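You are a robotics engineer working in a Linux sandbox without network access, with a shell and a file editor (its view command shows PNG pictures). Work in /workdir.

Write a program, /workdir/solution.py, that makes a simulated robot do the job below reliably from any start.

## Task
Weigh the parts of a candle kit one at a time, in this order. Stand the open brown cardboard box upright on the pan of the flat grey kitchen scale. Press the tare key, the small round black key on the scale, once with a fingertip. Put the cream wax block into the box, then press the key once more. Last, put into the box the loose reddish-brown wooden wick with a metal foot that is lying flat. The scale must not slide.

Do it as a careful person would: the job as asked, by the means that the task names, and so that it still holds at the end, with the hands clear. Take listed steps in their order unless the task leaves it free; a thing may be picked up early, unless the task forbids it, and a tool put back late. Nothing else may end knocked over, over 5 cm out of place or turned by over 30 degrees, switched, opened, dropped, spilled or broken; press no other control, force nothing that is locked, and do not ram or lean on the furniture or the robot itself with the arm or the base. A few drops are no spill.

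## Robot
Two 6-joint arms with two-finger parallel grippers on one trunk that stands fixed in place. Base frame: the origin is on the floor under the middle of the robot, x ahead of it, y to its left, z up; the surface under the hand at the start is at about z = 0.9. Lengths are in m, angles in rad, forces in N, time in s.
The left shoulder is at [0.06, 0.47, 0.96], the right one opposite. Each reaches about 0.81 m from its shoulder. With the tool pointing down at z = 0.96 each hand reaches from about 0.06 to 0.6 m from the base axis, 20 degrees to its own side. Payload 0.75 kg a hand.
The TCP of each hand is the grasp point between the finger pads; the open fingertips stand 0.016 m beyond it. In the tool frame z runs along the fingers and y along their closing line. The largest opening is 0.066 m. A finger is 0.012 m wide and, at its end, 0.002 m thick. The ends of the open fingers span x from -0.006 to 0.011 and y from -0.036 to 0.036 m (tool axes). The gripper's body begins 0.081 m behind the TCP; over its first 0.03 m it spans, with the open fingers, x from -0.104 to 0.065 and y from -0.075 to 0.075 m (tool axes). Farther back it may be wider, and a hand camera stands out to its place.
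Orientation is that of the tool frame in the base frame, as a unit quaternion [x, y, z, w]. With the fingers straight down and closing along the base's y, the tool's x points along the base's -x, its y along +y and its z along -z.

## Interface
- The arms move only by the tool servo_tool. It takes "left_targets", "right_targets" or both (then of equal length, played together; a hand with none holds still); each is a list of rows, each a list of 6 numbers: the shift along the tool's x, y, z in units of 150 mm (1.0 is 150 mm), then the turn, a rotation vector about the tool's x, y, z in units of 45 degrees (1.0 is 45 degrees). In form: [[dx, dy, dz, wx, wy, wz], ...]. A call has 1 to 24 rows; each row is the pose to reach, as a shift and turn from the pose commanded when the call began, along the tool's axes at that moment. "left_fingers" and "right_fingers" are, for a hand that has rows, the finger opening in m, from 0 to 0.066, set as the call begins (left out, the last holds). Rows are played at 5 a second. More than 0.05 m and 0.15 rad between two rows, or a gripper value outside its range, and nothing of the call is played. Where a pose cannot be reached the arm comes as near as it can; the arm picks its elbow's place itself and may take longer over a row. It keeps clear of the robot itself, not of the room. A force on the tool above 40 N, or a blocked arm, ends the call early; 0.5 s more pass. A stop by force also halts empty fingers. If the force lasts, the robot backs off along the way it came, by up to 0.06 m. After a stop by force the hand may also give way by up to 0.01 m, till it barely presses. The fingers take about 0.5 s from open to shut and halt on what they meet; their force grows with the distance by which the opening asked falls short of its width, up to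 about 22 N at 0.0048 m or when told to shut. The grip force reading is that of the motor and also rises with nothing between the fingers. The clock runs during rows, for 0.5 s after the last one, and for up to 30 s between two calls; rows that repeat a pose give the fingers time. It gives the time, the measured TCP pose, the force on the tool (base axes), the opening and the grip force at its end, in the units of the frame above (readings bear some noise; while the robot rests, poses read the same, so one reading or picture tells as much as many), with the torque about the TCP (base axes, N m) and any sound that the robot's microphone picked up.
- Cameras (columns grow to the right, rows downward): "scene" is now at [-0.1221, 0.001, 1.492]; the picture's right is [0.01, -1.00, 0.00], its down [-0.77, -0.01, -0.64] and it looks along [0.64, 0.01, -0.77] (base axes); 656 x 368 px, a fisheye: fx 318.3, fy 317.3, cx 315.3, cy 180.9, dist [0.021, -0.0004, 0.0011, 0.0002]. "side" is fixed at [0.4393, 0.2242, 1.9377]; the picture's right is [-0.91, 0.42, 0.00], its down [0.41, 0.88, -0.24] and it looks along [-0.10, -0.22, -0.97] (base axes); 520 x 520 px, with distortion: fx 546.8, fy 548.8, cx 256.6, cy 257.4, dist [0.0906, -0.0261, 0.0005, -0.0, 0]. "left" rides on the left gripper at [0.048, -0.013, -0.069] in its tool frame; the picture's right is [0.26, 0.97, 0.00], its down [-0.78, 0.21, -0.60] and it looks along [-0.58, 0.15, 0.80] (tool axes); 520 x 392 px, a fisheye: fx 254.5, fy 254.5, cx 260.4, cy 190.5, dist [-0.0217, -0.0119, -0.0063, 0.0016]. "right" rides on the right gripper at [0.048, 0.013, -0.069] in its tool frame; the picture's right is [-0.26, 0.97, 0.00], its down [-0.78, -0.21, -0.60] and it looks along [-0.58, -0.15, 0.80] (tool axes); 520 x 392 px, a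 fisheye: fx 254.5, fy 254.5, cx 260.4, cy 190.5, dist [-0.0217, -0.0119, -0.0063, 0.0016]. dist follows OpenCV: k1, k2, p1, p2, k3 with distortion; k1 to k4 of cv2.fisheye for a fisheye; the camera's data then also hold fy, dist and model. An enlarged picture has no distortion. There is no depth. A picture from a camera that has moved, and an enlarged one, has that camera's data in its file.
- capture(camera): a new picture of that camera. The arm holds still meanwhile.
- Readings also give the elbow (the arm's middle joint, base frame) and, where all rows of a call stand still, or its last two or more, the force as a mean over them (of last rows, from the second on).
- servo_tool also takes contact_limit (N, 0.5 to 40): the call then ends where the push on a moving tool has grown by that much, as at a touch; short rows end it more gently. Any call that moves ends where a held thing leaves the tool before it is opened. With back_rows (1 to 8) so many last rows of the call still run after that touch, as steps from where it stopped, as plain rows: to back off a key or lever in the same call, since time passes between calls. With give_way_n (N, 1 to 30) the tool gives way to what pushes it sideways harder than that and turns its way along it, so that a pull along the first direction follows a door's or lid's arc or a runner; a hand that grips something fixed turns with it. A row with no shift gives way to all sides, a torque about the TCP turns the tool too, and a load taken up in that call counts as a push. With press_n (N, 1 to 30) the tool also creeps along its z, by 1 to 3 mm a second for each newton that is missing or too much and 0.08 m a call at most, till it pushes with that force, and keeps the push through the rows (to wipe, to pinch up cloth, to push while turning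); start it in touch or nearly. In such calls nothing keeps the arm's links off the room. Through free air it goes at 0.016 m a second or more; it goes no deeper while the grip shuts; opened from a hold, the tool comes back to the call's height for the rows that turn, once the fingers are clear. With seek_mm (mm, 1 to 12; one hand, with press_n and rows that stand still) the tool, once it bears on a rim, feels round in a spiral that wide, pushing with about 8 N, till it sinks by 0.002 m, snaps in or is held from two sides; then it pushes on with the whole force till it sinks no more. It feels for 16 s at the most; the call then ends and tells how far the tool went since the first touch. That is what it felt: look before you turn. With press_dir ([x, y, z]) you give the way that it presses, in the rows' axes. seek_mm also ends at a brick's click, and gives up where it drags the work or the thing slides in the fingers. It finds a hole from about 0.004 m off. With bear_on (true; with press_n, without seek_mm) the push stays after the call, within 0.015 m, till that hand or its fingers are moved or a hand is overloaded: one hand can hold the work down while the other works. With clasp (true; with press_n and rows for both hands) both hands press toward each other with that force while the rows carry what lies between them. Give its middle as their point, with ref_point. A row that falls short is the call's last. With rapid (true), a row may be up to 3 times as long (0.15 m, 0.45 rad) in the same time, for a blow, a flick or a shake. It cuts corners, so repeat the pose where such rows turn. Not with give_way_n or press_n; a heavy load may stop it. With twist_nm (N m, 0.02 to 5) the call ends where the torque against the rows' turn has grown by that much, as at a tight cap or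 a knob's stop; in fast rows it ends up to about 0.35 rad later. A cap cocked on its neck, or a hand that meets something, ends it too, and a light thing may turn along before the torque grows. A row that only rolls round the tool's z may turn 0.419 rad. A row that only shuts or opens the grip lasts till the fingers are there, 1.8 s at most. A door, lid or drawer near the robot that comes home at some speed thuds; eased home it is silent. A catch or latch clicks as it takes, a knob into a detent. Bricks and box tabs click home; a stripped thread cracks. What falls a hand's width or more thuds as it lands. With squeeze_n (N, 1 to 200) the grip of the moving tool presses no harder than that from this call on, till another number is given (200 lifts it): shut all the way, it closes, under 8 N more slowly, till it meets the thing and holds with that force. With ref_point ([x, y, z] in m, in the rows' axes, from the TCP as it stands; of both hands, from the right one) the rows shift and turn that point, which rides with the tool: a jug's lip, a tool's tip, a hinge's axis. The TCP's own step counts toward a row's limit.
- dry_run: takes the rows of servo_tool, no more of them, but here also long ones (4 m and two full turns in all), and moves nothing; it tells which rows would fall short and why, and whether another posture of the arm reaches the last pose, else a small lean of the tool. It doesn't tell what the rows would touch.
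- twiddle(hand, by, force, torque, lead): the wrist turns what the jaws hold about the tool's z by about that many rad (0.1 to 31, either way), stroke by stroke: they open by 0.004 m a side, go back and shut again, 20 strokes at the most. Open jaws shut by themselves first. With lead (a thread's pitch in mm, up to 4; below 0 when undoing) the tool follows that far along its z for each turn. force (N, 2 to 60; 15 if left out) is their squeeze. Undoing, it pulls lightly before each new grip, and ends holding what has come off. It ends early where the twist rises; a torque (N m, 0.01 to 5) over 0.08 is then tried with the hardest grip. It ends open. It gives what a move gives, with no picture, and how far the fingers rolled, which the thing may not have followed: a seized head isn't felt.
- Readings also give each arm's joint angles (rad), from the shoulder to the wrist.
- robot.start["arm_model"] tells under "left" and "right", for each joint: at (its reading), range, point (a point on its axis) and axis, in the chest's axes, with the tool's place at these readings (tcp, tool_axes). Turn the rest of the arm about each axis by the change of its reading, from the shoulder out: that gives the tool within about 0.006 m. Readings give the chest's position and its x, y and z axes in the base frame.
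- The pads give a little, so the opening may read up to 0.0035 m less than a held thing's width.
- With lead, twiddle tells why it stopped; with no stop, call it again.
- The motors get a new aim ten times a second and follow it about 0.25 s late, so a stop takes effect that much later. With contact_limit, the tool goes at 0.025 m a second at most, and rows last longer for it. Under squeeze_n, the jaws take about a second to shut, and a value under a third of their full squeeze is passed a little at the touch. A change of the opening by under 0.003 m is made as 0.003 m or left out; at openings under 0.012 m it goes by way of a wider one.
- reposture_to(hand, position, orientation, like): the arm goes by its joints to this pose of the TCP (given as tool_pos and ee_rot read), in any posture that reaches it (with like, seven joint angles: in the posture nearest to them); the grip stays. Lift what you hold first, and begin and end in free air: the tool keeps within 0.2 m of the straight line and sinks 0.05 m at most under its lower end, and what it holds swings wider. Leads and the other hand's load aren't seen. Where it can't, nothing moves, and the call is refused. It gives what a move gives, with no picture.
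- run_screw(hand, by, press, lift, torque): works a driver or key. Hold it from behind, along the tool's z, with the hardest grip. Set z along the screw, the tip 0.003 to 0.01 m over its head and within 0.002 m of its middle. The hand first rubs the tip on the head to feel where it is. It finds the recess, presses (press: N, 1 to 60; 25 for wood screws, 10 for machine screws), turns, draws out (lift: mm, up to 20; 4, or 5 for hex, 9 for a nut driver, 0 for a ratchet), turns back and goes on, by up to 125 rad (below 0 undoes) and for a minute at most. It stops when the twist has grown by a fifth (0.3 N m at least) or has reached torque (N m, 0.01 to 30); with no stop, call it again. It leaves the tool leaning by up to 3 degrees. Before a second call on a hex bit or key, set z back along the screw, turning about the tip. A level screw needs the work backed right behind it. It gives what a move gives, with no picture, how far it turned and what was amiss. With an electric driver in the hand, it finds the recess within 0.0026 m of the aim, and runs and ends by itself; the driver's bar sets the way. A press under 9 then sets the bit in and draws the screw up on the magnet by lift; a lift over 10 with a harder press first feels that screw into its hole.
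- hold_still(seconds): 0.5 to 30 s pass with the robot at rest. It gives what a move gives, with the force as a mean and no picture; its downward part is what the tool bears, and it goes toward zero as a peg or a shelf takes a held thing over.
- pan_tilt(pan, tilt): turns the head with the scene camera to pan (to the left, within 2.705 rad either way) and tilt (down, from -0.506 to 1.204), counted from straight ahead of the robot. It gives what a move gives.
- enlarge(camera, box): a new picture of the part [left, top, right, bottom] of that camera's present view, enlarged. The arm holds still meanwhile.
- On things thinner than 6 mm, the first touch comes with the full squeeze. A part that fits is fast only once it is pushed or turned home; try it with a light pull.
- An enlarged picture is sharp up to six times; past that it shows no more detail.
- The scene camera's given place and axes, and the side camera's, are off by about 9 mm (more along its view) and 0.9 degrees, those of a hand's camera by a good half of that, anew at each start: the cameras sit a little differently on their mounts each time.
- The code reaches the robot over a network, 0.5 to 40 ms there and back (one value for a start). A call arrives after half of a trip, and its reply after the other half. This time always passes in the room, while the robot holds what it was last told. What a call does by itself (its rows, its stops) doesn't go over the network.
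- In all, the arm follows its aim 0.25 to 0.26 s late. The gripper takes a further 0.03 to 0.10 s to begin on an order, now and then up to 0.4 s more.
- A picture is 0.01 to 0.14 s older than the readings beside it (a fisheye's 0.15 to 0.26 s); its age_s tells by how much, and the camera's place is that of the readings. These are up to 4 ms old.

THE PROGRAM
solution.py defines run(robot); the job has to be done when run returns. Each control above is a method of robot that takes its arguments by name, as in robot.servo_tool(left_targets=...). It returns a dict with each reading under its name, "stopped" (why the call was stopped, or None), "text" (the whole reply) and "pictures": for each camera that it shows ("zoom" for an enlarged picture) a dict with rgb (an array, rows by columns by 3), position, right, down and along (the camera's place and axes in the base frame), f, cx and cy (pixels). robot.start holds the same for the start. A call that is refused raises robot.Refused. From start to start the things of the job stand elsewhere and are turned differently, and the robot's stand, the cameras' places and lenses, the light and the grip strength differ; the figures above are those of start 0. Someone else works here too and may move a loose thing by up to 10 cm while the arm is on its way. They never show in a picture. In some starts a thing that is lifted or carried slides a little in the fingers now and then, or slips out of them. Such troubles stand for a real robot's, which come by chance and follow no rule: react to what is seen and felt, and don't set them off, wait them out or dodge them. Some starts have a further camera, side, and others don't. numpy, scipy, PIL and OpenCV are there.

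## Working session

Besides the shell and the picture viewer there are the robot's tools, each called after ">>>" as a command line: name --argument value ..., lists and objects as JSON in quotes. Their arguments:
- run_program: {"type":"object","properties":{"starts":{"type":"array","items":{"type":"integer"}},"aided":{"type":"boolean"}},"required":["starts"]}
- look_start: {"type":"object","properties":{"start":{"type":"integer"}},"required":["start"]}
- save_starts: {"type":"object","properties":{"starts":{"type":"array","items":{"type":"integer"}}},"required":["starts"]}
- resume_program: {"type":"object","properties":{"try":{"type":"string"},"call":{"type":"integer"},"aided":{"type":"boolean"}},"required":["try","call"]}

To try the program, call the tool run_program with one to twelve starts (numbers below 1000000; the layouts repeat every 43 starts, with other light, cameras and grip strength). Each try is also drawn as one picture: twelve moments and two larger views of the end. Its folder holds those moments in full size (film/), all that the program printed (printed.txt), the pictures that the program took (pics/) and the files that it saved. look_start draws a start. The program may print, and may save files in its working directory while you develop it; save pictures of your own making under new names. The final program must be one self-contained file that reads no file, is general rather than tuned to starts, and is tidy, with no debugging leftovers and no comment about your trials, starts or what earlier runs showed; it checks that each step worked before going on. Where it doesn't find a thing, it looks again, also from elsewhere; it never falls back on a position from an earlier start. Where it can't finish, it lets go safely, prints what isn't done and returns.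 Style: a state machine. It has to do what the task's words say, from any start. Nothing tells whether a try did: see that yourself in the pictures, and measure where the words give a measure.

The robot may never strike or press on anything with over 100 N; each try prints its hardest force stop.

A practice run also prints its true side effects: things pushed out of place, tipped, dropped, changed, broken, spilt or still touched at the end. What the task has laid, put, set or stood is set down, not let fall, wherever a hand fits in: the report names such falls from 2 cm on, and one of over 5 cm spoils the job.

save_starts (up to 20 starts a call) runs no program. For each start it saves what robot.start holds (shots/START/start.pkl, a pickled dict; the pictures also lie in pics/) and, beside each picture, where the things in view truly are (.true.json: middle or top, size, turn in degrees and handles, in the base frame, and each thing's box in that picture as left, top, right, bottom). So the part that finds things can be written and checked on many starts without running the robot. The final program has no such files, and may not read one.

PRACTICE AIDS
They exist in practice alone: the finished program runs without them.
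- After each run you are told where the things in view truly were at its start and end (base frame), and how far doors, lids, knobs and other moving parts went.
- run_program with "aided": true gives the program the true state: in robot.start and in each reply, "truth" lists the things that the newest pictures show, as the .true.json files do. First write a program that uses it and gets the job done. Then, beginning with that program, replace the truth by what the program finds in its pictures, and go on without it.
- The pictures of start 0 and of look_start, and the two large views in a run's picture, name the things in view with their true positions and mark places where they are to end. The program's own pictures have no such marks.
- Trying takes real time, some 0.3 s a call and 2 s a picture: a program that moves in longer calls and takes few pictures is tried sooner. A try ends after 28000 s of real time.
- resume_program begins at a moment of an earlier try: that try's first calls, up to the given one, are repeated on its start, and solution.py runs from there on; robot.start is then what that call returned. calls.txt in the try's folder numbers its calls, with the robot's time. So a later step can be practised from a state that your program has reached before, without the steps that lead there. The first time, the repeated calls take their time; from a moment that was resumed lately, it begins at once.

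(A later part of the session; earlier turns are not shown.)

```bash
cd /workdir; cat dev/p3_map.py dev/p5_arm.py
```

```text
# ---------------------------------------------------------------- the map

def sigmas(position, degrees):
    """Standard deviations of a shift (given in mm) and a turn."""
    return np.r_[np.broadcast_to(position, 3) / 1000, np.radians(np.broadcast_to(degrees, 3))]


class Map:
    """A Kalman filter over the things' poses and the errors of the cameras and arms, in blocks of six numbers."""
    WANDER = sigmas(1.3, 0.35)

    def __init__(self, arms):
        self.arms = arms
        self.blocks, self.state, self.covariance = {}, np.zeros(0), np.zeros((0, 0))
        self.shapes, self.anchors, self.holders, self.last_angles = {}, {}, {}, {}
        self.reset("scene", sigmas([5, 5, 9], 0.55))
        for side, arm in arms.items():
            self.reset((side, "joints"), np.radians([1.5, 1.5, 1.5, 3.0, 2.0, 3.0]))
            self.reset((side, "base"), sigmas(4, 0.9))
            self.reset((side, "mount"), sigmas([3.5, 3.5, 6.5], 0.4))
            self.reset((side, "wander"), self.WANDER)
            self.last_angles[side] = arm.angles

    def reset(self, name, deviations):
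        if name not in self.blocks:
            self.blocks[name] = slice(len(self.state), len(self.state) + 6)
            self.state, self.covariance = np.pad(self.state, (0, 6)), np.pad(self.covariance, (0, 6))
        block = self.blocks[name]
        self.state[block] = self.covariance[block] = self.covariance[:, block] = 0
        self.covariance[block, block] = np.diag(deviations ** 2)

    def loosen(self, name, deviations):
        self.covariance[self.blocks[name], self.blocks[name]] += np.diag(deviations ** 2)

    def place(self, name, thing, deviations, holder=None):
        """Enters a thing at a pose in the base frame or, with a holder, in the frame of that side's tool."""
        self.shapes[name], self.anchors[name], self.holders[name] = thing.shape, thing.pose, holder
        self.reset(name, deviations)

    def forget(self, name):
        self.anchors.pop(name, None)

    def part(self, name, state=None):
        return (self.state if state is None else state)[..., self.blocks[name]]

    def base_error(self, side, state=None):
        shoulder = self.arms[side].chain.shoulder
        return shift(*shoulder) @ nudge(self.part((side, "base"), state)) @ shift(*-shoulder)

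    def tool(self, side, angles=None, state=None):
        """Where a tool truly is at these joint readings."""
        angles = self.arms[side].angles if angles is None else angles
        return (self.base_error(side, state) @ self.arms[side].chain.forward(angles + self.part((side, "joints"), state))
                @ nudge(self.part((side, "wander"), state)))

    def uncorrected(self, side, poses):
        return inv(self.base_error(side)) @ poses @ inv(nudge(self.part((side, "wander"))))

    def angles_for(self, side, poses):
        """The joint readings at which a tool truly has these poses."""
        return self.arms[side].chain.inverse(self.uncorrected(side, poses)) - self.part((side, "joints"))

    def anchored(self, name, state=None):
        return nudged(self.anchors[name], self.part(name, state))

    def pose(self, name, state=None):
        holder = self.holders[name]
        return self.anchored(name, state) if holder is None else self.tool(holder, None, state) @ self.anchored(name, state)

    def things(self):
        """The things that aren't in a hand."""
        return {name: Thing(self.shapes[name], self.pose(name)) for name in self.anchors if self.holders[name] is None}

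    def copy(self):
        twin = Map.__new__(Map)
        twin.__dict__ = {key: value.copy() for key, value in self.__dict__.items()}
        return twin

    def adopt(self, twin):
        self.__dict__ = twin.__dict__

    def ground(self, name, spot):
        """The height of what a thing would rest on at a spot: the box's floor, the scale or the bench."""
        things = {key: thing.pose for key, thing in self.things().items() if key != name}
        for key, size, top in (("box", BOX_SIDE, BOX_WALL), ("scale", SCALE_SIZE[:2], SCALE_SIZE[2])):
            if key in things and (np.abs(apply(inv(things[key]), [*spot, TABLE])[:2]) < size / 2).all():
                return things[key][2, 3] + top
        return TABLE

    def mount(self, side, state=None):
        return self.arms[side].camera @ nudge(self.part((side, "mount"), state))

    def camera(self, view, state=None):
        if view.camera == "scene":
            return view.nominal @ nudge(self.part("scene", state))
        arm = self.arms[view.camera]
        return self.tool(arm.side, arm.chain.inverse(view.nominal @ inv(arm.camera)), state) @ self.mount(arm.side, state)

    def in_camera(self, view, name, state=None):
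        if name == "fingers":
            return inv(self.mount(view.camera, state))
        if self.holders[name] == view.camera:
            return inv(self.mount(view.camera, state)) @ self.anchored(name, state)
        return inv(self.camera(view, state)) @ self.pose(name, state)

    def pixels(self, view, points):
        return view.pixels(apply(inv(self.camera(view)), points))

    def age(self):
        """Lets each arm's error at its last posture fade with the way that it has gone since."""
        for side, arm in self.arms.items():
            kept = math.exp(-norm((arm.angles - self.last_angles[side]) * [1, 1, 0.7, 0.5, 0.5, 0.3]) / 0.6)
            block = self.blocks[side, "wander"]
            self.state[block] *= kept
            self.covariance[block] *= kept
            self.covariance[:, block] *= kept
            self.loosen((side, "wander"), self.WANDER * math.sqrt(1 - kept ** 2))
            self.last_angles[side] = arm.angles

    def observe(self, view, name, outlines=None):
        """Fits a thing's outlines to a picture and learns from those that fit. Returns the share of them that fits."""
        if outlines is None:
            outlines = finger_outlines(self.arms[view.camera].opening) if name == "fingers" else self.shapes[name].outlines
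        self.age()
        self.reset("picture", sigmas(0.3, 0.06))
        millimetre = 0.001 * view.focal[0] / norm(self.in_camera(view, name)[:3, 3])
        self.reset("fringe", np.full(6, 0.3 + 0.2 * millimetre))
        information = inv(self.covariance)
        probes = np.r_[np.zeros((1, len(self.state))), 1e-6 * np.eye(len(self.state))]

        def relative(states):
            return nudge(self.part("picture", states)) @ self.in_camera(view, name, states)

        state = self.state.copy()
        box = self.in_camera(view, "box") if "box" in self.anchors else None
        pixels = view.pixels(apply(relative(state + probes), outlines[0].points))
        if not (np.abs(pixels[0] - view.size / 2) < view.size / 2).all(-1).any():
            return 0.0
        slopes = (pixels[1:] - pixels[0]).reshape(len(state), -1) / 1e-6
        doubt = np.clip(3 * np.sqrt(np.median((slopes * (self.covariance @ slopes)).sum(0))), 4, 50)
        for reach in [round(doubt * 0.6 ** k) for k in range(-1, 7) if doubt * 0.6 ** k > 3] + [3, 3]:
            traced = [outline.trace(view, relative(state), reach, box) for outline in outlines]
            if sum(len(edges.rays) for edges in traced) < 10:
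                return 0.0
            for _ in range(3):
                poses, fringes = relative(state + probes), self.part("fringe", state + probes)
                parts = [edges.misfit(poses) - fringes[:, k, None] for k, edges in enumerate(traced)]
                misfits = np.concatenate(parts, 1)
                slopes = (misfits[1:] - misfits[0]) / 1e-6
                weights = min(1.0, 60 / misfits.shape[1]) / (max(0.7, reach / 4) ** 2 + misfits[0] ** 2)
                normal = information + (slopes * weights) @ slopes.T
                state = state - np.linalg.solve(normal, information @ (state - self.state) + slopes @ (weights * misfits[0]))
        shares = [edges.quality((np.abs(part[0]) < 1.0 + 0.4 * millimetre).sum()) for edges, part in zip(traced, parts)]
        surprise = (state - self.state) @ information @ (state - self.state)
        FIT[:] = [[(int((np.abs(part[0]) < 1.0 + 0.4 * millimetre).sum()), len(e.rays) + e.missing, e.wanted) for e, part in zip(traced, parts)], round(float(surprise)), round(float(np.median(np.abs(misfits[0]))), 2)]  # DEBUG
        fitting = [outline for outline, share in zip(outlines, shares) if share]
        if len(fitting) < len(outlines):
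            return self.observe(view, name, fitting) * len(fitting) / len(outlines) if fitting else 0.0
        if surprise > 35:
            return 0.0
        covariance = inv(normal)
        self.state, self.covariance = state, (covariance + covariance.T) / 2
        return float(np.mean(shares))


# ---------------------------------------------------------------- finding things

def candidates(world, view, name):
    """Resting things that explain a patch of their colour, the best first."""
    camera = world.camera(view)
    eye = camera[:3, 3]
    directions = turn("z", np.arange(24) * math.pi / 12)[:, :2, 0]
    yaws = turn("z", np.arange(90) * math.pi / 45)

    def cast(rays, height):
        return eye[:2] + rays[..., :2] * (height - eye[2]) / np.minimum(rays[..., 2:], -1e-3)

    found = []
    for contour in view.blobs(SHAPES[name][0].outlines[0].kind, 60):
        rays = view.rays(contour) @ camera[:3, :3].T
        for rank, shape in enumerate(SHAPES[name]):
            outline = shape.outlines[0]
            size = norm(np.ptp(outline.points, axis=0))
            rise = outline.points[:, 2].mean() + shape.rest[2, 3]
            floor = TABLE if name == "scale" else world.ground(name, cast(rays, TABLE + SCALE_SIZE[2] + rise).mean(0))
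            height = floor + rise
            patch = cast(rays, height)
            middle = patch.mean(0)
            if not (0.15 < middle[0] < 0.9 and abs(middle[1]) < 0.8 and 0.4 < norm(np.ptp(patch, axis=0)) / size < 2):
                continue
            extent = (patch @ directions.T).max(0)
            poses = shift(*middle, floor) @ yaws @ shape.rest
            for _ in range(4):
                shadow = cast(apply(poses, outline.points) - eye, height)
                misfit = extent - (shadow @ directions.T).max(1) - outline.rounding
                poses = moved(poses, np.pad(misfit @ directions / 12, ((0, 0), (0, 1))))
            scores = np.abs(misfit).mean(1) / size + 0.015 * rank
            best = scores.argmin()
            if scores[best] < 0.1:
                both_ways = [poses[best], poses[(best + 45) % 90]] if name in ("scale", "wick") else [poses[best]]
                pose = min(both_ways, key=lambda pose: end_brightness(view, inv(camera) @ pose, name))
                found.append((scores[best], Thing(shape, pose)))
    return [thing for _, thing in sorted(found, key=lambda entry: entry[0])]


def end_brightness(view, pose, name):
    """How bright it is where the dark end of a thing would be: the scale's key, or the wick's foot with its shadow."""
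    foot = [frame_points([0.004, width, 0.014], FOOT_MIDDLE - [0.001, 0, 0], 0.003) for width in (0.01, 0.022)]
    points = KEY_TOP + 0.7 * KEY_RING if name == "scale" else np.concatenate(foot)
    colours = view.sample(view.pixels(apply(pose, points)))
    return np.where(looks_like("wick", colours), 0.9, colours.mean(-1)).mean()


def reads_zero(view, scale):
    """Whether the display of a scale (a pose in the camera's frame) shows a lone 0; None where it can't be read."""
    across, up = np.meshgrid(np.linspace(-0.45, 0.45, 135), np.linspace(0.45, -0.45, 54))
    spots = DISPLAY_MIDDLE + np.stack([across * DISPLAY_SIZE[0], up * DISPLAY_SIZE[1], 0 * up], -1)
    colours = view.sample(view.pixels(apply(scale, spots)))
    level = colours.mean(-1)
    ink = level < (np.percentile(level, 2) + np.percentile(level, 60)) / 2
    if ink[:, :4].any() or ink[:, -4:].any() or looks_like("display", colours[~ink] / np.median(level)).mean() < 0.7:
        return None
    glyphs = sorted(tuple(stats) for stats in cv2.connectedComponentsWithStats(ink.astype(np.uint8))[2][1:] if stats[4] > 25)
    if len(glyphs) < 2:
        return None
    left, top, width, height, _ = glyphs[0]
    digit = ink[top:top + height, left:left + width]
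    hollow = (binary_fill_holes(digit) & ~digit).any(1).mean()
    return bool(len(glyphs) == 2 and width < height and hollow > 0.45 and digit[height // 2, width // 2] == 0)


class Clutter:
    """How high other things on the bench can be at most: whatever is seen against bare bench is empty space."""
    CELL, ORIGIN, SHAPE, TOP = 0.01, np.array([0.1, -0.85]), (85, 150), 0.24

    def __init__(self, view, camera, things):
        smooth = cv2.GaussianBlur(view.colour, (0, 0), 1.0)
        level, red, yellow = tint(smooth)
        contrast = cv2.morphologyEx(level, cv2.MORPH_GRADIENT, np.ones((3, 3)))
        taken = ((level < 0.55) | (np.hypot(red, yellow) > 0.045) | (contrast > 0.05)).astype(np.uint8)
        for shape, pose in things:
            hull = cv2.convexHull(view.pixels(apply(inv(camera) @ pose, shape.points)).astype(np.int32))
            cv2.fillConvexPoly(taken, hull, 0)
            cv2.polylines(taken, [hull], True, 0, int(0.035 * view.focal[0]))
        taken = cv2.morphologyEx(cv2.morphologyEx(taken, cv2.MORPH_CLOSE, np.ones((13, 13))), cv2.MORPH_OPEN, np.ones((5, 5)))
        cells = np.stack(np.meshgrid(*map(np.arange, self.SHAPE), np.arange(0.0, self.TOP / self.CELL), indexing="ij"), -1)
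        pixels = view.pixels(apply(inv(camera), cells * self.CELL + [*self.ORIGIN, TABLE + 0.003]))
        blocked = map_coordinates(taken, [pixels[..., 1], pixels[..., 0]], order=0, cval=1)
        self.heights = np.cumprod(blocked, -1).sum(-1) * self.CELL
        self.room = cv2.distanceTransform((self.heights == 0).astype(np.uint8), cv2.DIST_L2, 5) * self.CELL
        self.taken = taken  # DEBUG

    def lookup(self, grid, points):
        cells = np.clip(((points[..., :2] - self.ORIGIN) / self.CELL + 0.5).astype(int), 0, np.array(self.SHAPE) - 1)
        return grid[cells[..., 0], cells[..., 1]]

    def depth(self, poses, points):
        """How far points that ride on each pose dip, at most, into space that may be taken."""
        placed = apply(poses, points)
        return over(TABLE + self.lookup(self.heights, placed) - placed[..., 2]).max(-1)


# ---------------------------------------------------------------- moving

class Setback(Exception):
    """A step did not go as planned."""


class Arm:
    """Plays joint paths on one arm. Its joints lag their aims by their sag, and by friction against the way they turn."""
    SAG = np.array([0.5, 11, 5, 0.5, 1, 0]) / 1000
    FRICTION = np.array([2.8, 14, 7, 3, 4, 3.3]) / 1000
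    ROW_UNITS = np.repeat([0.15, math.pi / 4], 3)

    def __init__(self, robot, side):
        self.robot, self.side, self.chain = robot, side, Kinematics(robot.start, side)
        self.read(robot.start)
        self.camera = inv(self.chain.forward(self.angles)) @ View(robot.start["pictures"][side], side).nominal
        self.body = body_points(np.sign(self.camera[1, 3]))
        self.friction, self.ways, self.clicked = self.FRICTION.copy(), np.zeros(6), False
        self.aim = self.angles - self.lag(self.angles, 0)

    def read(self, reply):
        rotation = Rotation.from_quat(reply[f"{self.side}_ee_rot"]).as_matrix()
        self.angles = self.chain.inverse(make_pose(rotation, reply[f"{self.side}_tool_pos"]))
        self.opening = reply[f"{self.side}_grip_width"]
        self.reply = reply

    def lag(self, angles, ways):
        load = np.sin(angles[..., 1:2]) * [0, 1, 0, 0, 0, 0]
        return self.SAG + 0.018 * load - ways * self.friction * (1 + 0.7 * load)

    def play(self, aims, **options):
        """One row for each aim."""
        for first in range(0, len(aims), 24):
            part = aims[first:first + 24]
            rows = [(six_of(row) / self.ROW_UNITS).tolist() for row in inv(self.chain.forward(self.aim)) @ self.chain.forward(part)]
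            self.read(self.robot.servo_tool(**{f"{self.side}_targets": rows}, **options))
            self.aim = part[-1].copy()
            self.clicked |= "click" in (self.reply.get("heard") or "")
            if self.reply["stopped"]:
                self.aim, self.ways = self.angles - self.lag(self.angles, 0), np.zeros(6)
                raise Setback(f"the {self.side} arm was stopped ({self.reply['stopped']})")

    def grip(self, opening, **options):
        self.play(np.tile(self.aim, (4, 1)), **{f"{self.side}_fingers": float(opening)}, **options)

    def push(self, path):
        """Steps the aim along a path of joint angles until a click is heard, and one step more."""
        for step in np.diff(path, axis=0):
            home = self.clicked
            self.play(np.tile(self.aim + step, (2, 1)))
            if home:
                break

    def timed(self, aims, pace):
        """Aims along a line of aims, eased in and out, at most pace apart at the tool."""
        dense = np.concatenate([aims[:1]] + [np.linspace(a, b, 13)[1:] for a, b in zip(aims, aims[1:])])
        poses = self.chain.forward(dense)
        steps = inv(poses[:-1]) @ poses[1:]
        turns = Rotation.from_matrix(steps[:, :3, :3]).magnitude()
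        way = np.r_[0, np.cumsum(np.maximum(norm(steps[:, :3, 3], axis=1), 0.3 * turns) + 1e-9)]
        count = math.ceil(way[-1] / pace)
        speeds = np.minimum(np.minimum(np.arange(count + 3), np.arange(count + 3)[::-1]) + 0.5, 2.5) ** 1.5
        speeds = speeds if count > 2 else np.ones(count)
        marks = way[-1] * np.cumsum(speeds) / speeds.sum()
        return np.stack([np.interp(marks, way, column) for column in dense.T], 1)

    def follow(self, path, pace, free=True, relax=True):
        """Takes the readings along a path of joint angles. In free air, what they miss it by corrects the lags."""
        path = np.vstack([self.angles, path])
        steps = np.diff(path, axis=0)
        ways = np.sign(steps) * (np.abs(steps) > 1e-4)
        legs = np.stack([path[:-1] - self.lag(path[:-1], ways), path[1:] - self.lag(path[1:], ways)], 1)[np.any(ways, 1)]
        if not len(legs):
            return
        aims = self.timed(np.vstack([self.aim, legs.reshape(-1, 6)]), pace)
        rest = [path[-1] - self.lag(path[-1], 0)] if relax else []
        self.play(np.vstack([aims, aims[-1], aims[-1], *rest]))
        last = np.where(ways[-1] != 0, ways[-1], self.ways)
        if free and norm((self.chain.forward(self.angles) - self.chain.forward(path[-1]))[:3, 3]) < 0.013:
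            miss = self.angles - path[-1]
            turned = (last * self.ways < 0) & (np.abs(steps[-1]) > 2 * self.friction) & (norm(path[-1] - path[0]) < 0.5)
            change = np.clip(self.friction - turned * 0.2 * last * miss, 0.4 * self.FRICTION, 2 * self.FRICTION) - self.friction
            self.friction += change
            self.aim += miss - last * change
        self.ways = last
```

```bash
cd /workdir; cat dev/p4_planner.py
```

```text
# ---------------------------------------------------------------- planning

EASY, HARD, IMPOSSIBLE = 4.5, 11.0, 45.0     # costs of plans


def search(cost, ranges, start=None, thorough=False):
    """Differential evolution on islands around the best of many random draws, or around a start."""
    rng = np.random.default_rng(0)
    low, high = np.array(ranges, float).T
    if start is None:
        stages = ((60, 30), (16, 50), (4, 120)) if thorough else ((24, 14), (8, 20), (2, 40))
        draws = rng.uniform(low, high, (stages[0][0] // 5, 1000, len(low)))
        order = np.argsort(np.concatenate([cost(batch.T) for batch in draws]))
        seeds, spread = np.concatenate(draws)[order[:stages[0][0]]], 0.1
    else:
        seeds, spread, stages = np.array([start]), 0.025, ((1, 40),)
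    size = 18 if start is None else 36
    flocks = np.clip(seeds[:, None] + spread * (high - low) * rng.normal(size=(len(seeds), size, len(low))), low, high)
    flocks[:, 0] = seeds

    def rate(members):
        return cost(members.reshape(-1, len(low)).T).reshape(members.shape[:2])

    scores = rate(flocks)
    for islands, generations in stages:
        kept = np.argsort(scores.min(1))[:islands]
        flocks, scores, rows = flocks[kept], scores[kept], np.arange(islands)[:, None]
        for _ in range(generations):
            leaders = flocks[rows, np.argsort(scores, 1)[:, rng.integers(0, 4, size)]]
            one, other = (flocks[rows, rng.integers(0, size, (islands, size))] for _ in range(2))
            trials = flocks + rng.uniform(0.4, 1.0, (islands, size, 1)) * (leaders - flocks + one - other)
            trials = np.clip(np.where(rng.random(flocks.shape) < 0.85, trials, flocks), low, high)
            results = rate(trials)
            flocks, scores = np.where((results < scores)[..., None], trials, flocks), np.minimum(results, scores)
    return flocks[np.unravel_index(scores.argmin(), scores.shape)]


def tightness(gap, wanted, least):
    """The cost of a gap: none from the wanted width on, and steep below the least."""
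    return 4 * np.minimum(over(wanted - gap) / (wanted - least), 1) ** 2 + 4000 * over(least - gap)


class Stroke:
    """A working pose of the tool, and the straight way out of it."""

    def __init__(self, pose, out):
        self.pose, self.out = pose, out

    def at(self, share):
        return moved(self.pose, self.out * share)

    def along(self, *shares):
        return np.stack([self.at(share) for share in shares])


def way_out(poses, lean, rise):
    """A shift that gains so much height and keeps between the fingers of the tool, leaning from the steepest way."""
    closing = poses[..., :3, 1]
    steepest = unit([0, 0, 1] - closing * closing[..., 2:])
    direction = steepest + np.tan(lean)[..., None] * np.cross(closing, steepest)
    return direction * (rise / np.maximum(direction[..., 2], 0.3))[..., None]


class Plan:
    """The best parameters for build(planner, parameters), which gives a cost and the plan's parts by name."""

    def __init__(self, planner, build, ranges, start=None, thorough=False):
        self.arm, self.build, self.ranges = planner.arm, build, ranges
        self.parameters = search(lambda p: build(planner, p)[0], ranges, start, thorough)
        self.cost, parts = build(planner, self.parameters)
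        self.__dict__.update(parts)

    def refined(self, planner):
        """The same plan, fitted to what is known by now."""
        return Plan(planner, self.build, self.ranges, self.parameters)

    def improved(self, planner):
        """This plan or, unless it is easy, a better one from a long search."""
        if self.cost < EASY:
            return self
        return min(self, Plan(planner, self.build, self.ranges, thorough=True), key=lambda plan: plan.cost)


class Planner:
    """Finds strokes and routes for one arm among the things on the map."""
    # Which way round (and which wall), the fingertips' place along the thing and their depth below its top,
    # tilt, bank and skew of the tool, lean of the way out.
    GRIPS = {"box": [(0, 7.99), (-0.045, 0.045), (0.026, 0.026), (-1.0, 1.0), (0, 0), (0, 0), (-0.8, 0.8)],
             "wax": [(0, 1.99), (-0.024, 0.024), (0.01, 0.018), (-1.0, 1.0), (-0.35, 0.35), (-0.35, 0.35), (-0.8, 0.8)],
             "wick": [(0, 1.99), (-0.05, -0.005), (0, 0), (-0.9, 0.9), (0, 0), (0, 0), (-0.8, 0.8)]}
    # Place, height over what lies below, yaw, slope and bank of the thing, lean of the way out.
    RELEASES = {"box": [(-0.004, 0.004), (-0.004, 0.004), (0, 0), (0, 3.99), (-0.1, 0.1), (-0.1, 0.1), (-0.8, 0.8)],
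                "wax": [(-0.03, 0.03), (-0.03, 0.03), (0, 0.03), (-3.6, 3.6), (-1.0, 1.0), (-0.5, 0.5), (-0.8, 0.8)],
                "wick": [(-0.02, 0.02), (-0.02, 0.02), (0, 0.04), (-3.6, 3.6), (-0.7, 0.7), (-0.8, 0.8), (-0.8, 0.8)]}
    SPOTS = [(0.28, 0.62), (-0.55, 0.4), (0, 0), (-3.6, 3.6), (-0.15, 0.15), (-0.15, 0.15), (-0.8, 0.8)]

    def __init__(self, world, clutter, arm):
        self.map, self.clutter, self.arm, self.things = world, clutter, arm, world.things()

    def others(self, *names):
        return [thing for name, thing in self.things.items() if name not in names]

    def bearing(self, position):
        return math.atan2(*(position - self.arm.chain.shoulder)[1::-1])

    def effort(self, poses):
        """The cost of poses (stacked along the first axis) for coming near the ends of the arm's reach."""
        chain, side = self.arm.chain, self.arm.side
        angles = self.map.angles_for(side, poses)
        spare = chain.spare_reach(self.map.uncorrected(side, poses)).min(0)
        beyond = (over(angles - chain.HIGH) + over(chain.LOW - angles)).sum(-1).max(0)
        return (np.minimum(over(0.022 - spare) / 0.012, 1) ** 2 + 5000 * over(0.009 - spare) + 400 * beyond
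                + 100 * (np.ptp(angles[..., 5], axis=0) > 3) + 0.03 * angles[0][..., 5] ** 2)

    def crowding(self, poses, opening, things, wanted):
        """The cost of poses (stacked along the first axis) for bringing the hand near the things or the bench."""
        body, fingers = self.arm.body, finger_points(opening)
        solids = [Thing(SHAPES["box"][0], thing.pose) if thing.shape is PIT else thing for thing in things]
        allowance = 0.003 if any(thing.shape is PIT for thing in things) else -0.001
        gap = np.minimum(clearance(poses, fingers, things), clearance(poses, body, solids) + allowance).min(0)
        return tightness(gap, wanted, 0.002) + tightness(lowest(poses[0], body) - TABLE, 0.03, 0.014)

    def intrusion(self, poses, opening):
        """The cost of poses for bringing the hand where other things may stand."""
        depth = self.clutter.depth(poses, np.r_[self.arm.body[::3], finger_points(opening + 0.01)[::5]])
        return 5 * np.tanh(depth / 0.05)

    # -- taking

    def take_opening(self, name):
        return min(OPEN, self.map.shapes[name].width + (0.036 if name == "box" else 0.024))

    def release_opening(self, name):
        return self.map.shapes[name].width + {"box": 0.024, "wax": 0.005, "wick": 0.008}[name]

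    def grasp(self, name, pose, p):
        """A grip on a thing at rest: its cost as such, its stroke, and the tool's pose in the held thing's frame."""
        way, along, depth, tilt, bank, skew, lean = p
        shape, fingers = self.map.shapes[name], finger_points(self.take_opening(name))
        hand = (turn("z", skew) @ turn("x", bank) @ turn("y", tilt) @ turn("z", np.floor(way) * math.pi)
                @ DOWN @ shift(*-FINGERTIP))
        cost = (tilt / 0.8) ** 2 + (bank / 0.12) ** 2 + (skew / 0.12) ** 2 + 0.6 * lean ** 2
        grip = shift(along, 0, shape.points[:, 2].max() - depth) @ hand
        if name == "box":
            cost += tightness(clearance(grip, fingers, [Thing(PIT, np.eye(4))]), 0.012, 0.005) + (along / 0.028) ** 2
            grip = turn("z", np.floor(way / 2) * math.pi / 2) @ shift(y=(BOX_SIDE - BOX_WALL) / 2) @ grip
            cost += tightness(clearance(grip, self.arm.body, [Thing(shape, np.eye(4))]), 0.015, 0.005)
        else:
            sunk = lowest(pose, shape.points) - lowest(pose @ grip, fingers)
            if name == "wax":
                cost += (along / 0.018) ** 2 + ((0.018 - depth) / 0.007) ** 2
                cost += 1000 * over(np.abs(along), shape.points[:, 0].max() - 0.011)
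                grip = shift(z=over(sunk + 0.004)) @ grip
                cost += 1500 * over(grip[..., 2, :3] @ FINGERTIP + grip[..., 2, 3] + np.abs(grip[..., 2, 1]) * shape.width / 2,
                                    shape.points[:, 2].max() - 0.009)
            else:
                cost += ((along + 0.04) / 0.025) ** 2
                grip = shift(z=sunk) @ grip
        tool = pose @ grip
        cost += tightness(lowest(tool, self.arm.body) - TABLE, 0.03, 0.014)
        return cost, Stroke(tool, way_out(tool, lean, 0.055 if name == "box" else 0.05)), grip

    def take(self, name, pose, p):
        """As grasp, with the cost of getting there."""
        cost, stroke, grip = self.grasp(name, pose, p)
        poses, opening = stroke.along(0, 0.4, 1), self.take_opening(name)
        cost += self.effort(poses[::2]) + self.crowding(poses, opening, self.others(name), 0.009)
        cost += self.intrusion(stroke.pose, opening)
        lifted = moved(pose, 0.3 * stroke.out)
        cost += tightness(clearance(lifted, self.map.shapes[name].points, self.others(name)), 0.005, 0.0)
        return cost, stroke, grip

    # -- putting

    def release(self, name, grip, thing, clear, lean, obstacles):
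        """The cost and stroke of letting a thing go at a pose, having come down from where it clears a height."""
        points, tool = self.map.shapes[name].points, thing @ grip
        stroke = Stroke(tool, way_out(tool, lean, np.maximum(clear - lowest(thing, points), 0.04)))
        poses = stroke.along(0, 0.2, 0.45, 0.7, 1)
        cost = self.effort(poses[::4]) + self.crowding(poses[:4], self.release_opening(name), obstacles, 0.009)
        return cost + 0.6 * lean ** 2, stroke

    def lying(self, name, floor, p):
        """A thing's pose over a floor (a pose), and the pose in which it would come to rest there."""
        x, y, gap, yaw, slope, bank = p[:6]
        shape = self.map.shapes[name]
        attitude = turn("z", yaw) @ turn("y", slope) @ turn("x", bank) @ make_pose(shape.rest[:3, :3], 0)
        return (floor @ shift(x, y, gap - lowest(attitude, shape.points)) @ attitude,
                floor @ shift(x, y) @ turn("z", yaw) @ shape.rest)

    def box_goal(self):
        """Where the box is to stand: squarely on the pan, a little away from the key."""
        return self.things["scale"].pose @ shift(*PAN_MIDDLE) @ shift(-0.002, 0.002)

    def put_on_pan(self, grip, p):
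        x, y, gap, quarter, slope, bank, lean = p
        thing, rest = self.lying("box", self.box_goal(), (x, y, gap, np.floor(quarter) * math.pi / 2, slope, bank))
        cost, stroke = self.release("box", grip, thing, TABLE + SCALE_SIZE[2] + 0.04, lean, self.others("box"))
        cost += (x * x + y * y) / 0.003 ** 2 + (slope ** 2 + bank ** 2) / 0.04 ** 2
        return cost + self.intrusion(stroke.pose, 0.02), dict(put=stroke, rest=rest)

    def put_in_box(self, name, grip, p):
        x, y, gap, yaw, slope, bank, lean = p
        box, points = Thing(PIT, self.things["box"].pose), self.map.shapes[name].points
        thing, rest = self.lying(name, box.pose @ shift(z=BOX_WALL), p)
        obstacles = [box]
        if name == "wick" and "wax" in self.things:
            wax = self.things["wax"]
            obstacles.append(wax)
            top, placed = highest(wax.pose, wax.shape.points), apply(thing, points)
            beside = wax.shape.distance(apply(inv(wax.pose), placed * [1, 1, 0] + [0, 0, wax.pose[2, 3]]))
            lift = (over(top + gap[..., None] - placed[..., 2]) * np.clip(1.5 - beside / 0.006, 0, 1)).max(-1)
            carried = np.clip(0.4 - beside[..., np.abs(points[:, 0] + 0.03) < 0.012].min(-1) / 0.02, 0, 1)
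            thing = moved(thing, lift[..., None] * [0, 0, 1])
            rest = moved(rest, (carried * (top - rest[..., 2, 3]))[..., None] * [0, 0, 1])
        body = apply(inv(box.pose) @ thing @ grip, self.arm.body)
        outside = over(np.abs(body[..., :2]).max(-1), BOX_SIDE / 2 + 0.004)
        thing = moved(thing, over(BOX_HEIGHT + 0.003 - body[..., 2] - 4 * outside).max(-1)[..., None] * [0, 0, 1])
        fall = thing[..., 2, 3] - rest[..., 2, 3]
        cost, stroke = self.release(name, grip, thing, box.pose[2, 3] + BOX_HEIGHT + 0.015, lean, obstacles)
        way = stroke.along(0, 0.25, 0.5, 0.75) @ inv(grip)
        cost += tightness(clearance(way, points, [box]).min(0), 0.009, 0.002)
        cost += 2 * (fall / 0.02) ** 2 + 500 * over(fall, 0.016) + 3000 * over(fall, 0.036)
        cost += (x * x + y * y) / 0.03 ** 2 + (bank / 0.5) ** 2 + 0.5 * (slope / 0.7) ** 2
        return cost, dict(put=stroke, rest=rest, fall=fall)

    def put(self, name, grip, p):
        return self.put_on_pan(grip, p) if name == "box" else self.put_in_box(name, grip, p)

    def put_aside(self, name, grip, p, second_arm, second_grip):
        """A place on the bare bench from which another grip can take the thing on."""
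        points = self.map.shapes[name].points
        thing, rest = self.lying(name, shift(z=TABLE), p)
        cost, stroke = self.release(name, grip, thing, TABLE + 0.05, p[6], self.others(name))
        cost += tightness(clearance(rest, points, self.others(name)), 0.05, 0.02) + (p[4] ** 2 + p[5] ** 2) / 0.08 ** 2
        cost += tightness(self.clutter.lookup(self.clutter.room, apply(rest, points)).min(-1), 0.06, 0.03)
        cost += self.intrusion(stroke.pose, self.release_opening(name))
        second_grip = [np.broadcast_to(value, cost.shape) for value in second_grip]
        return cost + Planner(self.map, self.clutter, second_arm).take(name, rest, second_grip)[0], dict(put=stroke, rest=rest)

    # -- whole plans

    def destination(self, name, onward):
        """How to rate a release, and its ranges: at the thing's goal, or aside for an onward plan."""
        if onward is None:
            return lambda planner, grip, p: planner.put(name, grip, p), self.RELEASES[name]
        return lambda planner, grip, p: planner.put_aside(name, grip, p, onward.arm, onward.parameters[:7]), self.SPOTS

    def plan_move(self, name, onward=None):
        """One grip that takes a thing from where it lies to its destination."""
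        put, ranges = self.destination(name, onward)

        def build(planner, p):
            cost, stroke, grip = planner.take(name, planner.things[name].pose, p[:7])
            more, parts = put(planner, grip, p[7:])
            return cost + more, dict(parts, take=stroke, onward=onward)

        return Plan(self, build, self.GRIPS[name] + ranges)

    def plan_onward(self, name):
        """The best grip for bringing a thing to its goal, if the thing could lie anywhere."""
        def build(planner, p):
            cost, _, grip = planner.grasp(name, shift(z=TABLE) @ planner.map.shapes[name].rest, p[:7])
            more, parts = planner.put(name, grip, p[7:])
            return cost + more, parts

        return Plan(self, build, self.GRIPS[name] + self.RELEASES[name])

    def plan_put(self, name, onward):
        """The release of a thing as it now sits in the hand."""
        put, ranges = self.destination(name, onward)
        return Plan(self, lambda planner, p: put(planner, inv(planner.map.anchored(name)), p), ranges)

    def plan_press(self):
        """Shut fingers, with their lowest corner on the middle of the key."""
        tip = np.concatenate([finger_corners(0.0, side, [FINGERTIP[2]]) for side in (-1, 1)])

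        def build(planner, p):
            azimuth, tilt, roll, way, lean = p
            key = apply(planner.things["scale"].pose, KEY_TOP)
            bearing = planner.bearing(key)
            pose = leaning(bearing + azimuth, tilt, bearing + roll)
            ends = apply(pose, tip)
            weights = np.exp(-(ends[..., 2:] - ends[..., 2:].min(-2, keepdims=True)) / 0.001)
            contact = (ends * weights).sum(-2) / weights.sum(-2)
            contact[..., 2] = ends[..., 2].min(-1)
            pose = moved(pose, key - contact)
            stroke = Stroke(moved(pose, [0, 0, 0.016]), 0.08 * slant(bearing + way, lean))
            poses = np.concatenate([moved(pose, [0, 0, -0.004])[None], stroke.along(0, 0.3, 0.6, 1)])
            cost = planner.effort(poses) + planner.crowding(poses, 0.0, planner.others("scale"), 0.016)
            cost += tightness(clearance(pose, planner.arm.body, [planner.things["scale"]]), 0.02, 0.008)
            cost += planner.intrusion(pose, 0.0) + planner.hidden(stroke.at(0.25), key)
            return cost + (tilt / 0.7) ** 2 + 0.3 * lean ** 2, dict(press=stroke, on_key=pose)

        return Plan(self, build, [(-2, 2), (0, 1.05), (-3.1, 3.1), (-2, 2), (0, 1.0)])

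    def hidden(self, poses, point):
        """The cost of a point being out of the hand camera's sight: off its picture, or behind fingers or box."""
        eyes = poses @ self.arm.camera
        seen = apply(inv(eyes), np.asarray(point)[None])[..., 0, :]
        right, down = np.arctan2(seen[..., 0], seen[..., 2]), np.arctan2(seen[..., 1], seen[..., 2])
        off = over(np.abs(right), 0.6) + over(-down, 0.58) + over(down, -0.26)
        line = np.linspace(eyes[..., :3, 3], np.broadcast_to(point, eyes.shape[:-2] + (3,)), 20)[:-1]
        box = self.things["box"]
        blocked = over(0.006 - box.shape.distance(apply(inv(box.pose), line)).min(0))
        return np.minimum(10 * off + 300 * blocked, 3.0)

    def plan_look(self, point):
        """A tool pose from which the hand camera looks down on a point, past the fingertips."""
        def build(planner, p):
            azimuth, tilt, roll, distance = p
            bearing = planner.bearing(point)
            eye = shift(*point) @ leaning(bearing + azimuth, tilt, bearing + roll) @ shift(z=-distance) @ turn("x", -0.2)
            pose = eye @ inv(planner.arm.camera)
            cost = planner.effort(pose[None]) + planner.crowding(pose[None], OPEN, planner.others(), 0.04)
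            return cost + 3 * planner.intrusion(pose, OPEN) + (tilt / 0.3) ** 2 + (distance / 0.1 - 2.8) ** 2, dict(look=pose)

        return Plan(self, build, [(-2, 2), (0, 0.9), (-3.6, 3.6), (0.22, 0.34)])

    # -- routes

    def raised(self, pose, rise, pull=0.0):
        """The joint angles for a pose that is lifted, and drawn in by pull or as far as the reach demands."""
        inward = slant(self.bearing(pose[:3, 3]), math.pi / 2)
        poses = moved(pose, [0, 0, rise] + np.arange(pull, 0.3, 0.005)[:, None] * inward)
        spare = self.arm.chain.spare_reach(self.map.uncorrected(self.arm.side, poses))
        angles = self.map.angles_for(self.arm.side, poses[np.argmax(spare > 0.012)])
        return np.clip(angles, self.arm.chain.LOW, self.arm.chain.HIGH)

    def route(self, goal, load):
        """Joint angles to pass on the way to the goal's, so that the hand and its load (points) keep clear."""
        side, points = self.arm.side, np.r_[self.arm.body[::2], finger_points(self.arm.opening)[::3], load]
        detours = [[angles] + [self.raised(self.map.tool(side, angles), rise, pull)
                               for rise in (0.03, 0.07, 0.12) for pull in (0.0, 0.08)] for angles in (self.arm.angles, goal)]
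        routes = np.array([[self.arm.angles, first, second, goal] for first in detours[0] for second in detours[1]])
        legs = [np.linspace(routes[:, k], routes[:, k + 1], count) for k, count in enumerate((5, 24, 5))]
        poses = self.map.tool(side, np.concatenate(legs))
        steps = norm(np.diff(poses[..., :3, 3], axis=0), axis=-1) + 0.1 * norm(np.diff(poses[..., :3, 0], axis=0), axis=-1)
        gap = np.minimum(clearance(poses, points, self.others()), lowest(poses, points) - TABLE)
        risk = (over(0.035 - gap) / 0.012) ** 3 + 4 * np.tanh(self.clutter.depth(poses, points) / 0.04)
        return routes[(steps * (1 + (risk[1:] + risk[:-1]))).sum(0).argmin(), 1:]
```

```bash
cd /workdir; cat dev/p6_eyes.py dev/debug.py
```

```text
# ---------------------------------------------------------------- looking

class Eyes:
    """Takes pictures and keeps the map in step with them."""
    LEVEL, ASKEW = sigmas([5, 5, 0.3], [0.3, 0.3, 4]), sigmas([8, 8, 6], [7, 7, 6])
    SLIDES = sigmas([3, 1, 3], [3, 5, 3]), sigmas([8, 1, 8], [4, 15, 6])

    def __init__(self, robot, world):
        self.robot, self.map = robot, world
        robot.pan_tilt(pan=-0.08, tilt=0.72)
        self.overview = self.capture("scene")

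    def capture(self, camera):
        return View(self.robot.capture(camera=camera)["pictures"][camera], camera)

    def enlarge(self, whole, points, margin=12):
        """An enlarged picture of the part of a camera's view that shows the points."""
        pixels = self.map.pixels(whole, points)
        low, high = pixels.min(0), pixels.max(0)
        half = np.maximum((high - low) / 2 + margin, 45)
        middle = np.clip((low + high) / 2, 20, whole.size - 20)
        box = np.r_[np.maximum(middle - half, 0), np.minimum(middle + half, whole.size)].astype(int).tolist()
        return View(self.robot.enlarge(camera=whole.camera, box=box)["pictures"]["zoom"], whole.camera)

    def close_up(self, name):
        return self.enlarge(self.overview, apply(self.map.pose(name), self.map.shapes[name].points))

    def bench_view(self, middle=(0.53, -0.1), size=(0.5, 1.0)):
        return self.enlarge(self.overview, corners([*size, 0], [*middle, TABLE]), 0)

    def find(self, name, view, deviations=LEVEL):
        """Enters a thing on the map where it best fits a picture (if it was known: near there). Returns whether it fits."""
        things = candidates(self.map, view, name)
        if name in self.map.things():
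            things = [thing for thing in things if norm((thing.pose - self.map.pose(name))[:3, 3]) < 0.16]
        best, quality = None, 0.6
        for thing in things[:6]:
            trial = self.map.copy()
            trial.place(name, thing, deviations)
            close = self.enlarge(self.overview, apply(thing.pose, thing.shape.points)) if view.camera == "scene" else view
            share = trial.observe(close, name) - 0.1 * SHAPES[name].index(thing.shape)
            if share > quality:
                best, quality = trial, share
            if quality > 0.8:
                break
        trace("find", name, view.camera, round(quality, 2), best is not None, len(things))  # DEBUG
        if best:
            self.map.adopt(best)
        return best is not None

    def landmarks(self, view, besides=None):
        """Learns where a hand is from the resting things that it sees."""
        return {name: self.map.observe(view, name) for name in self.map.things() if name != besides}

    def track(self, arm, name):
        """Looks at a resting thing from the head and from the hand. Returns how far from its old place it is."""
        before = self.map.pose(name)
        from_head, from_hand = self.close_up(name), self.capture(arm.side)
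        seen = self.map.observe(from_head, name) or self.find(name, self.bench_view())
        self.map.observe(from_hand, "fingers")
        self.landmarks(from_hand, name)
        if not seen:
            self.map.loosen(name, sigmas([8, 8, 0], [0, 0, 3]))
        if not (self.map.observe(from_hand, name) or self.find(name, from_hand)):
            self.map.forget(name)
            raise Setback(f"the {name} is not where it was")
        return norm((self.map.pose(name) - before)[:3, 3])

    def track_held(self, arm, name):
        """Measures how a thing sits in the hand. Returns whether it is seen there."""
        from_head, from_hand = self.close_up(name), self.capture(arm.side)
        self.landmarks(from_hand)
        for slide in self.SLIDES:
            trial = self.map.copy()
            trial.loosen(name, slide)
            if sum(trial.observe(view, name) for view in (from_hand, from_head)):
                self.map.adopt(trial)
                return True
        return False

    def in_box(self, view, name):
        """Whether a picture shows a fair patch of a thing's colour within the box's rim."""
        rim = apply(self.map.pose("box"), frame_points([BOX_SIDE - 0.012] * 2 + [0], [0, 0, BOX_HEIGHT], 0.02))
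        hull = cv2.convexHull(self.map.pixels(view, rim).astype(np.int32))
        within = cv2.fillConvexPoly(np.zeros(view.colour.shape[:2], np.uint8), hull, 1)
        patch = cv2.morphologyEx(within & looks_like(name, view.colour), cv2.MORPH_OPEN, np.ones((3, 3)))
        area = patch.sum() * (norm(self.map.in_camera(view, "box")[:3, 3]) / view.focal[0]) ** 2
        trace("  in_box", name, view.camera, round(area * 1e6))  # DEBUG
        return area > {"wax": 400e-6, "wick": 150e-6}[name]

    def display_zero(self, camera):
        """Whether the scale shows 0, or None where this camera can't read it."""
        whole = self.overview if camera == "scene" else self.capture(camera)
        view = self.enlarge(whole, apply(self.map.pose("scale"), corners([*DISPLAY_SIZE, 0], DISPLAY_MIDDLE)))
        self.map.observe(view, "scale")
        trace("  display", camera, reads_zero(view, self.map.in_camera(view, "scale")))  # DEBUG
        return reads_zero(view, self.map.in_camera(view, "scale"))


# development only
import time as _time, pickle as _pickle
np.set_printoptions(precision=1, suppress=True, linewidth=220)
FIT, _LOG, _S = [], [], dict(n=0, truth={}, line="")
def trace(*a):
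    if _S["line"]: _LOG.append(_S["line"]); _S["line"] = ""
    _LOG.append(" ".join(str(x) for x in a)); open("trace.txt", "w").write("\n".join(_LOG) + "\n")
def describe(p):
    t = lambda T: round(math.degrees(math.acos(-T[2, 2])))
    o = f"{p.arm.side} cost {p.cost:.1f}"
    for k in ("take", "put", "press"):
        if hasattr(p, k): o += f" {k} tilt {t(getattr(p, k).pose)}"
    if hasattr(p, "look"): o += f" look tilt {t(p.look)}"
    if hasattr(p, "fall"): o += f" fall {p.fall * 1000:.0f}"
    if getattr(p, "onward", None): o += " RELAY"
    return o + " " + " ".join(f"{x:.3f}".rstrip("0") for x in p.parameters)
class spy:
    def __init__(s, robot):
        s.r, s.start, s.Refused = robot, dict(robot.start), robot.Refused
        if "left" not in (s.start.get("pictures") or {}) or "right" not in s.start["pictures"]:
            s.start.update(robot.hold_still(seconds=0.5))
            s.start["pictures"] = {h: robot.capture(camera=h)["pictures"][h] for h in ("left", "right")}
    def __getattr__(s, k):
        def f(**a):
            r = getattr(s.r, k)(**a); _S["n"] += 1
            if r.get("pictures"):
                _S["truth"] = {t["name"]: t for t in r.get("truth") or []}
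                for n, t in _S["truth"].items():
                    if "centre" in t and "tare" not in n and sum(u["name"] == n for u in r["truth"]) == 1 and n not in ("mixing cup", "stirring stick"):
                        old = _S.setdefault("pos", {}).setdefault(n, t["centre"])
                        if 0.0007 < norm(np.subtract(old, t["centre"])) and n not in _S.get("held", ()):
                            trace("  MOVED", _S["n"], n, np.subtract(t["centre"], old) * 1000, "tilt", t.get("tilt"))
                            _S["pos"][n] = t["centre"]
            extra = [l for l in r["text"].split("\n") if not l.startswith(("left", "right", "time", "chest", "head", "stops so", "stopped in"))] if k == "servo_tool" else []
            if extra or r["stopped"]: trace("  !!", _S["n"], (r["stopped"] or "")[:110], extra)
            if k == "servo_tool":
                _S.setdefault("moves", []).append((a, {q: v for q, v in r.items() if q not in ("pictures", "truth", "text")}))
                _pickle.dump(({q: v for q, v in s.start.items() if q != "pictures"}, _S["moves"]), open("moves.pkl", "wb"))
            return r
        return f
_observe, _NAMES = Map.observe, dict(box="open gift box", scale="kitchen scale", wax="wax block", wick="spare wooden wick")
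def _traced(self, view, name, outlines=None):
    if outlines is not None: return _observe(self, view, name, outlines)
    FIT[:] = []; share = _observe(self, view, name)
    if FIT or share:
        if _S.get("view") is not view:
            if _S["line"]: trace("");  _LOG.pop()
            _S["view"] = view; _S["line"] = f"    #{_S['n']} {view.camera}:"
        o = f" {name} {share:.2f}"
        if name != "fingers" and (not share or FIT[1] > 12): o += f" {FIT}".replace(" ", "")
        t = _S["truth"].get(_NAMES.get(name))
        if t and share:
            T = self.pose(name); c = apply(T, [0, 0, dict(box=.045, scale=.009).get(name, 0)])
            o += " e" + str(np.round((c - t["centre"]) * 1000).astype(int).tolist()).replace(" ", "")
            if self.holders[name]: o += f" tilt {math.degrees(math.acos(min(1, T[2, 2]))):.0f}/{t['tilt']}"
        _S["line"] += o + " |"
    return share
Map.observe = _traced
```

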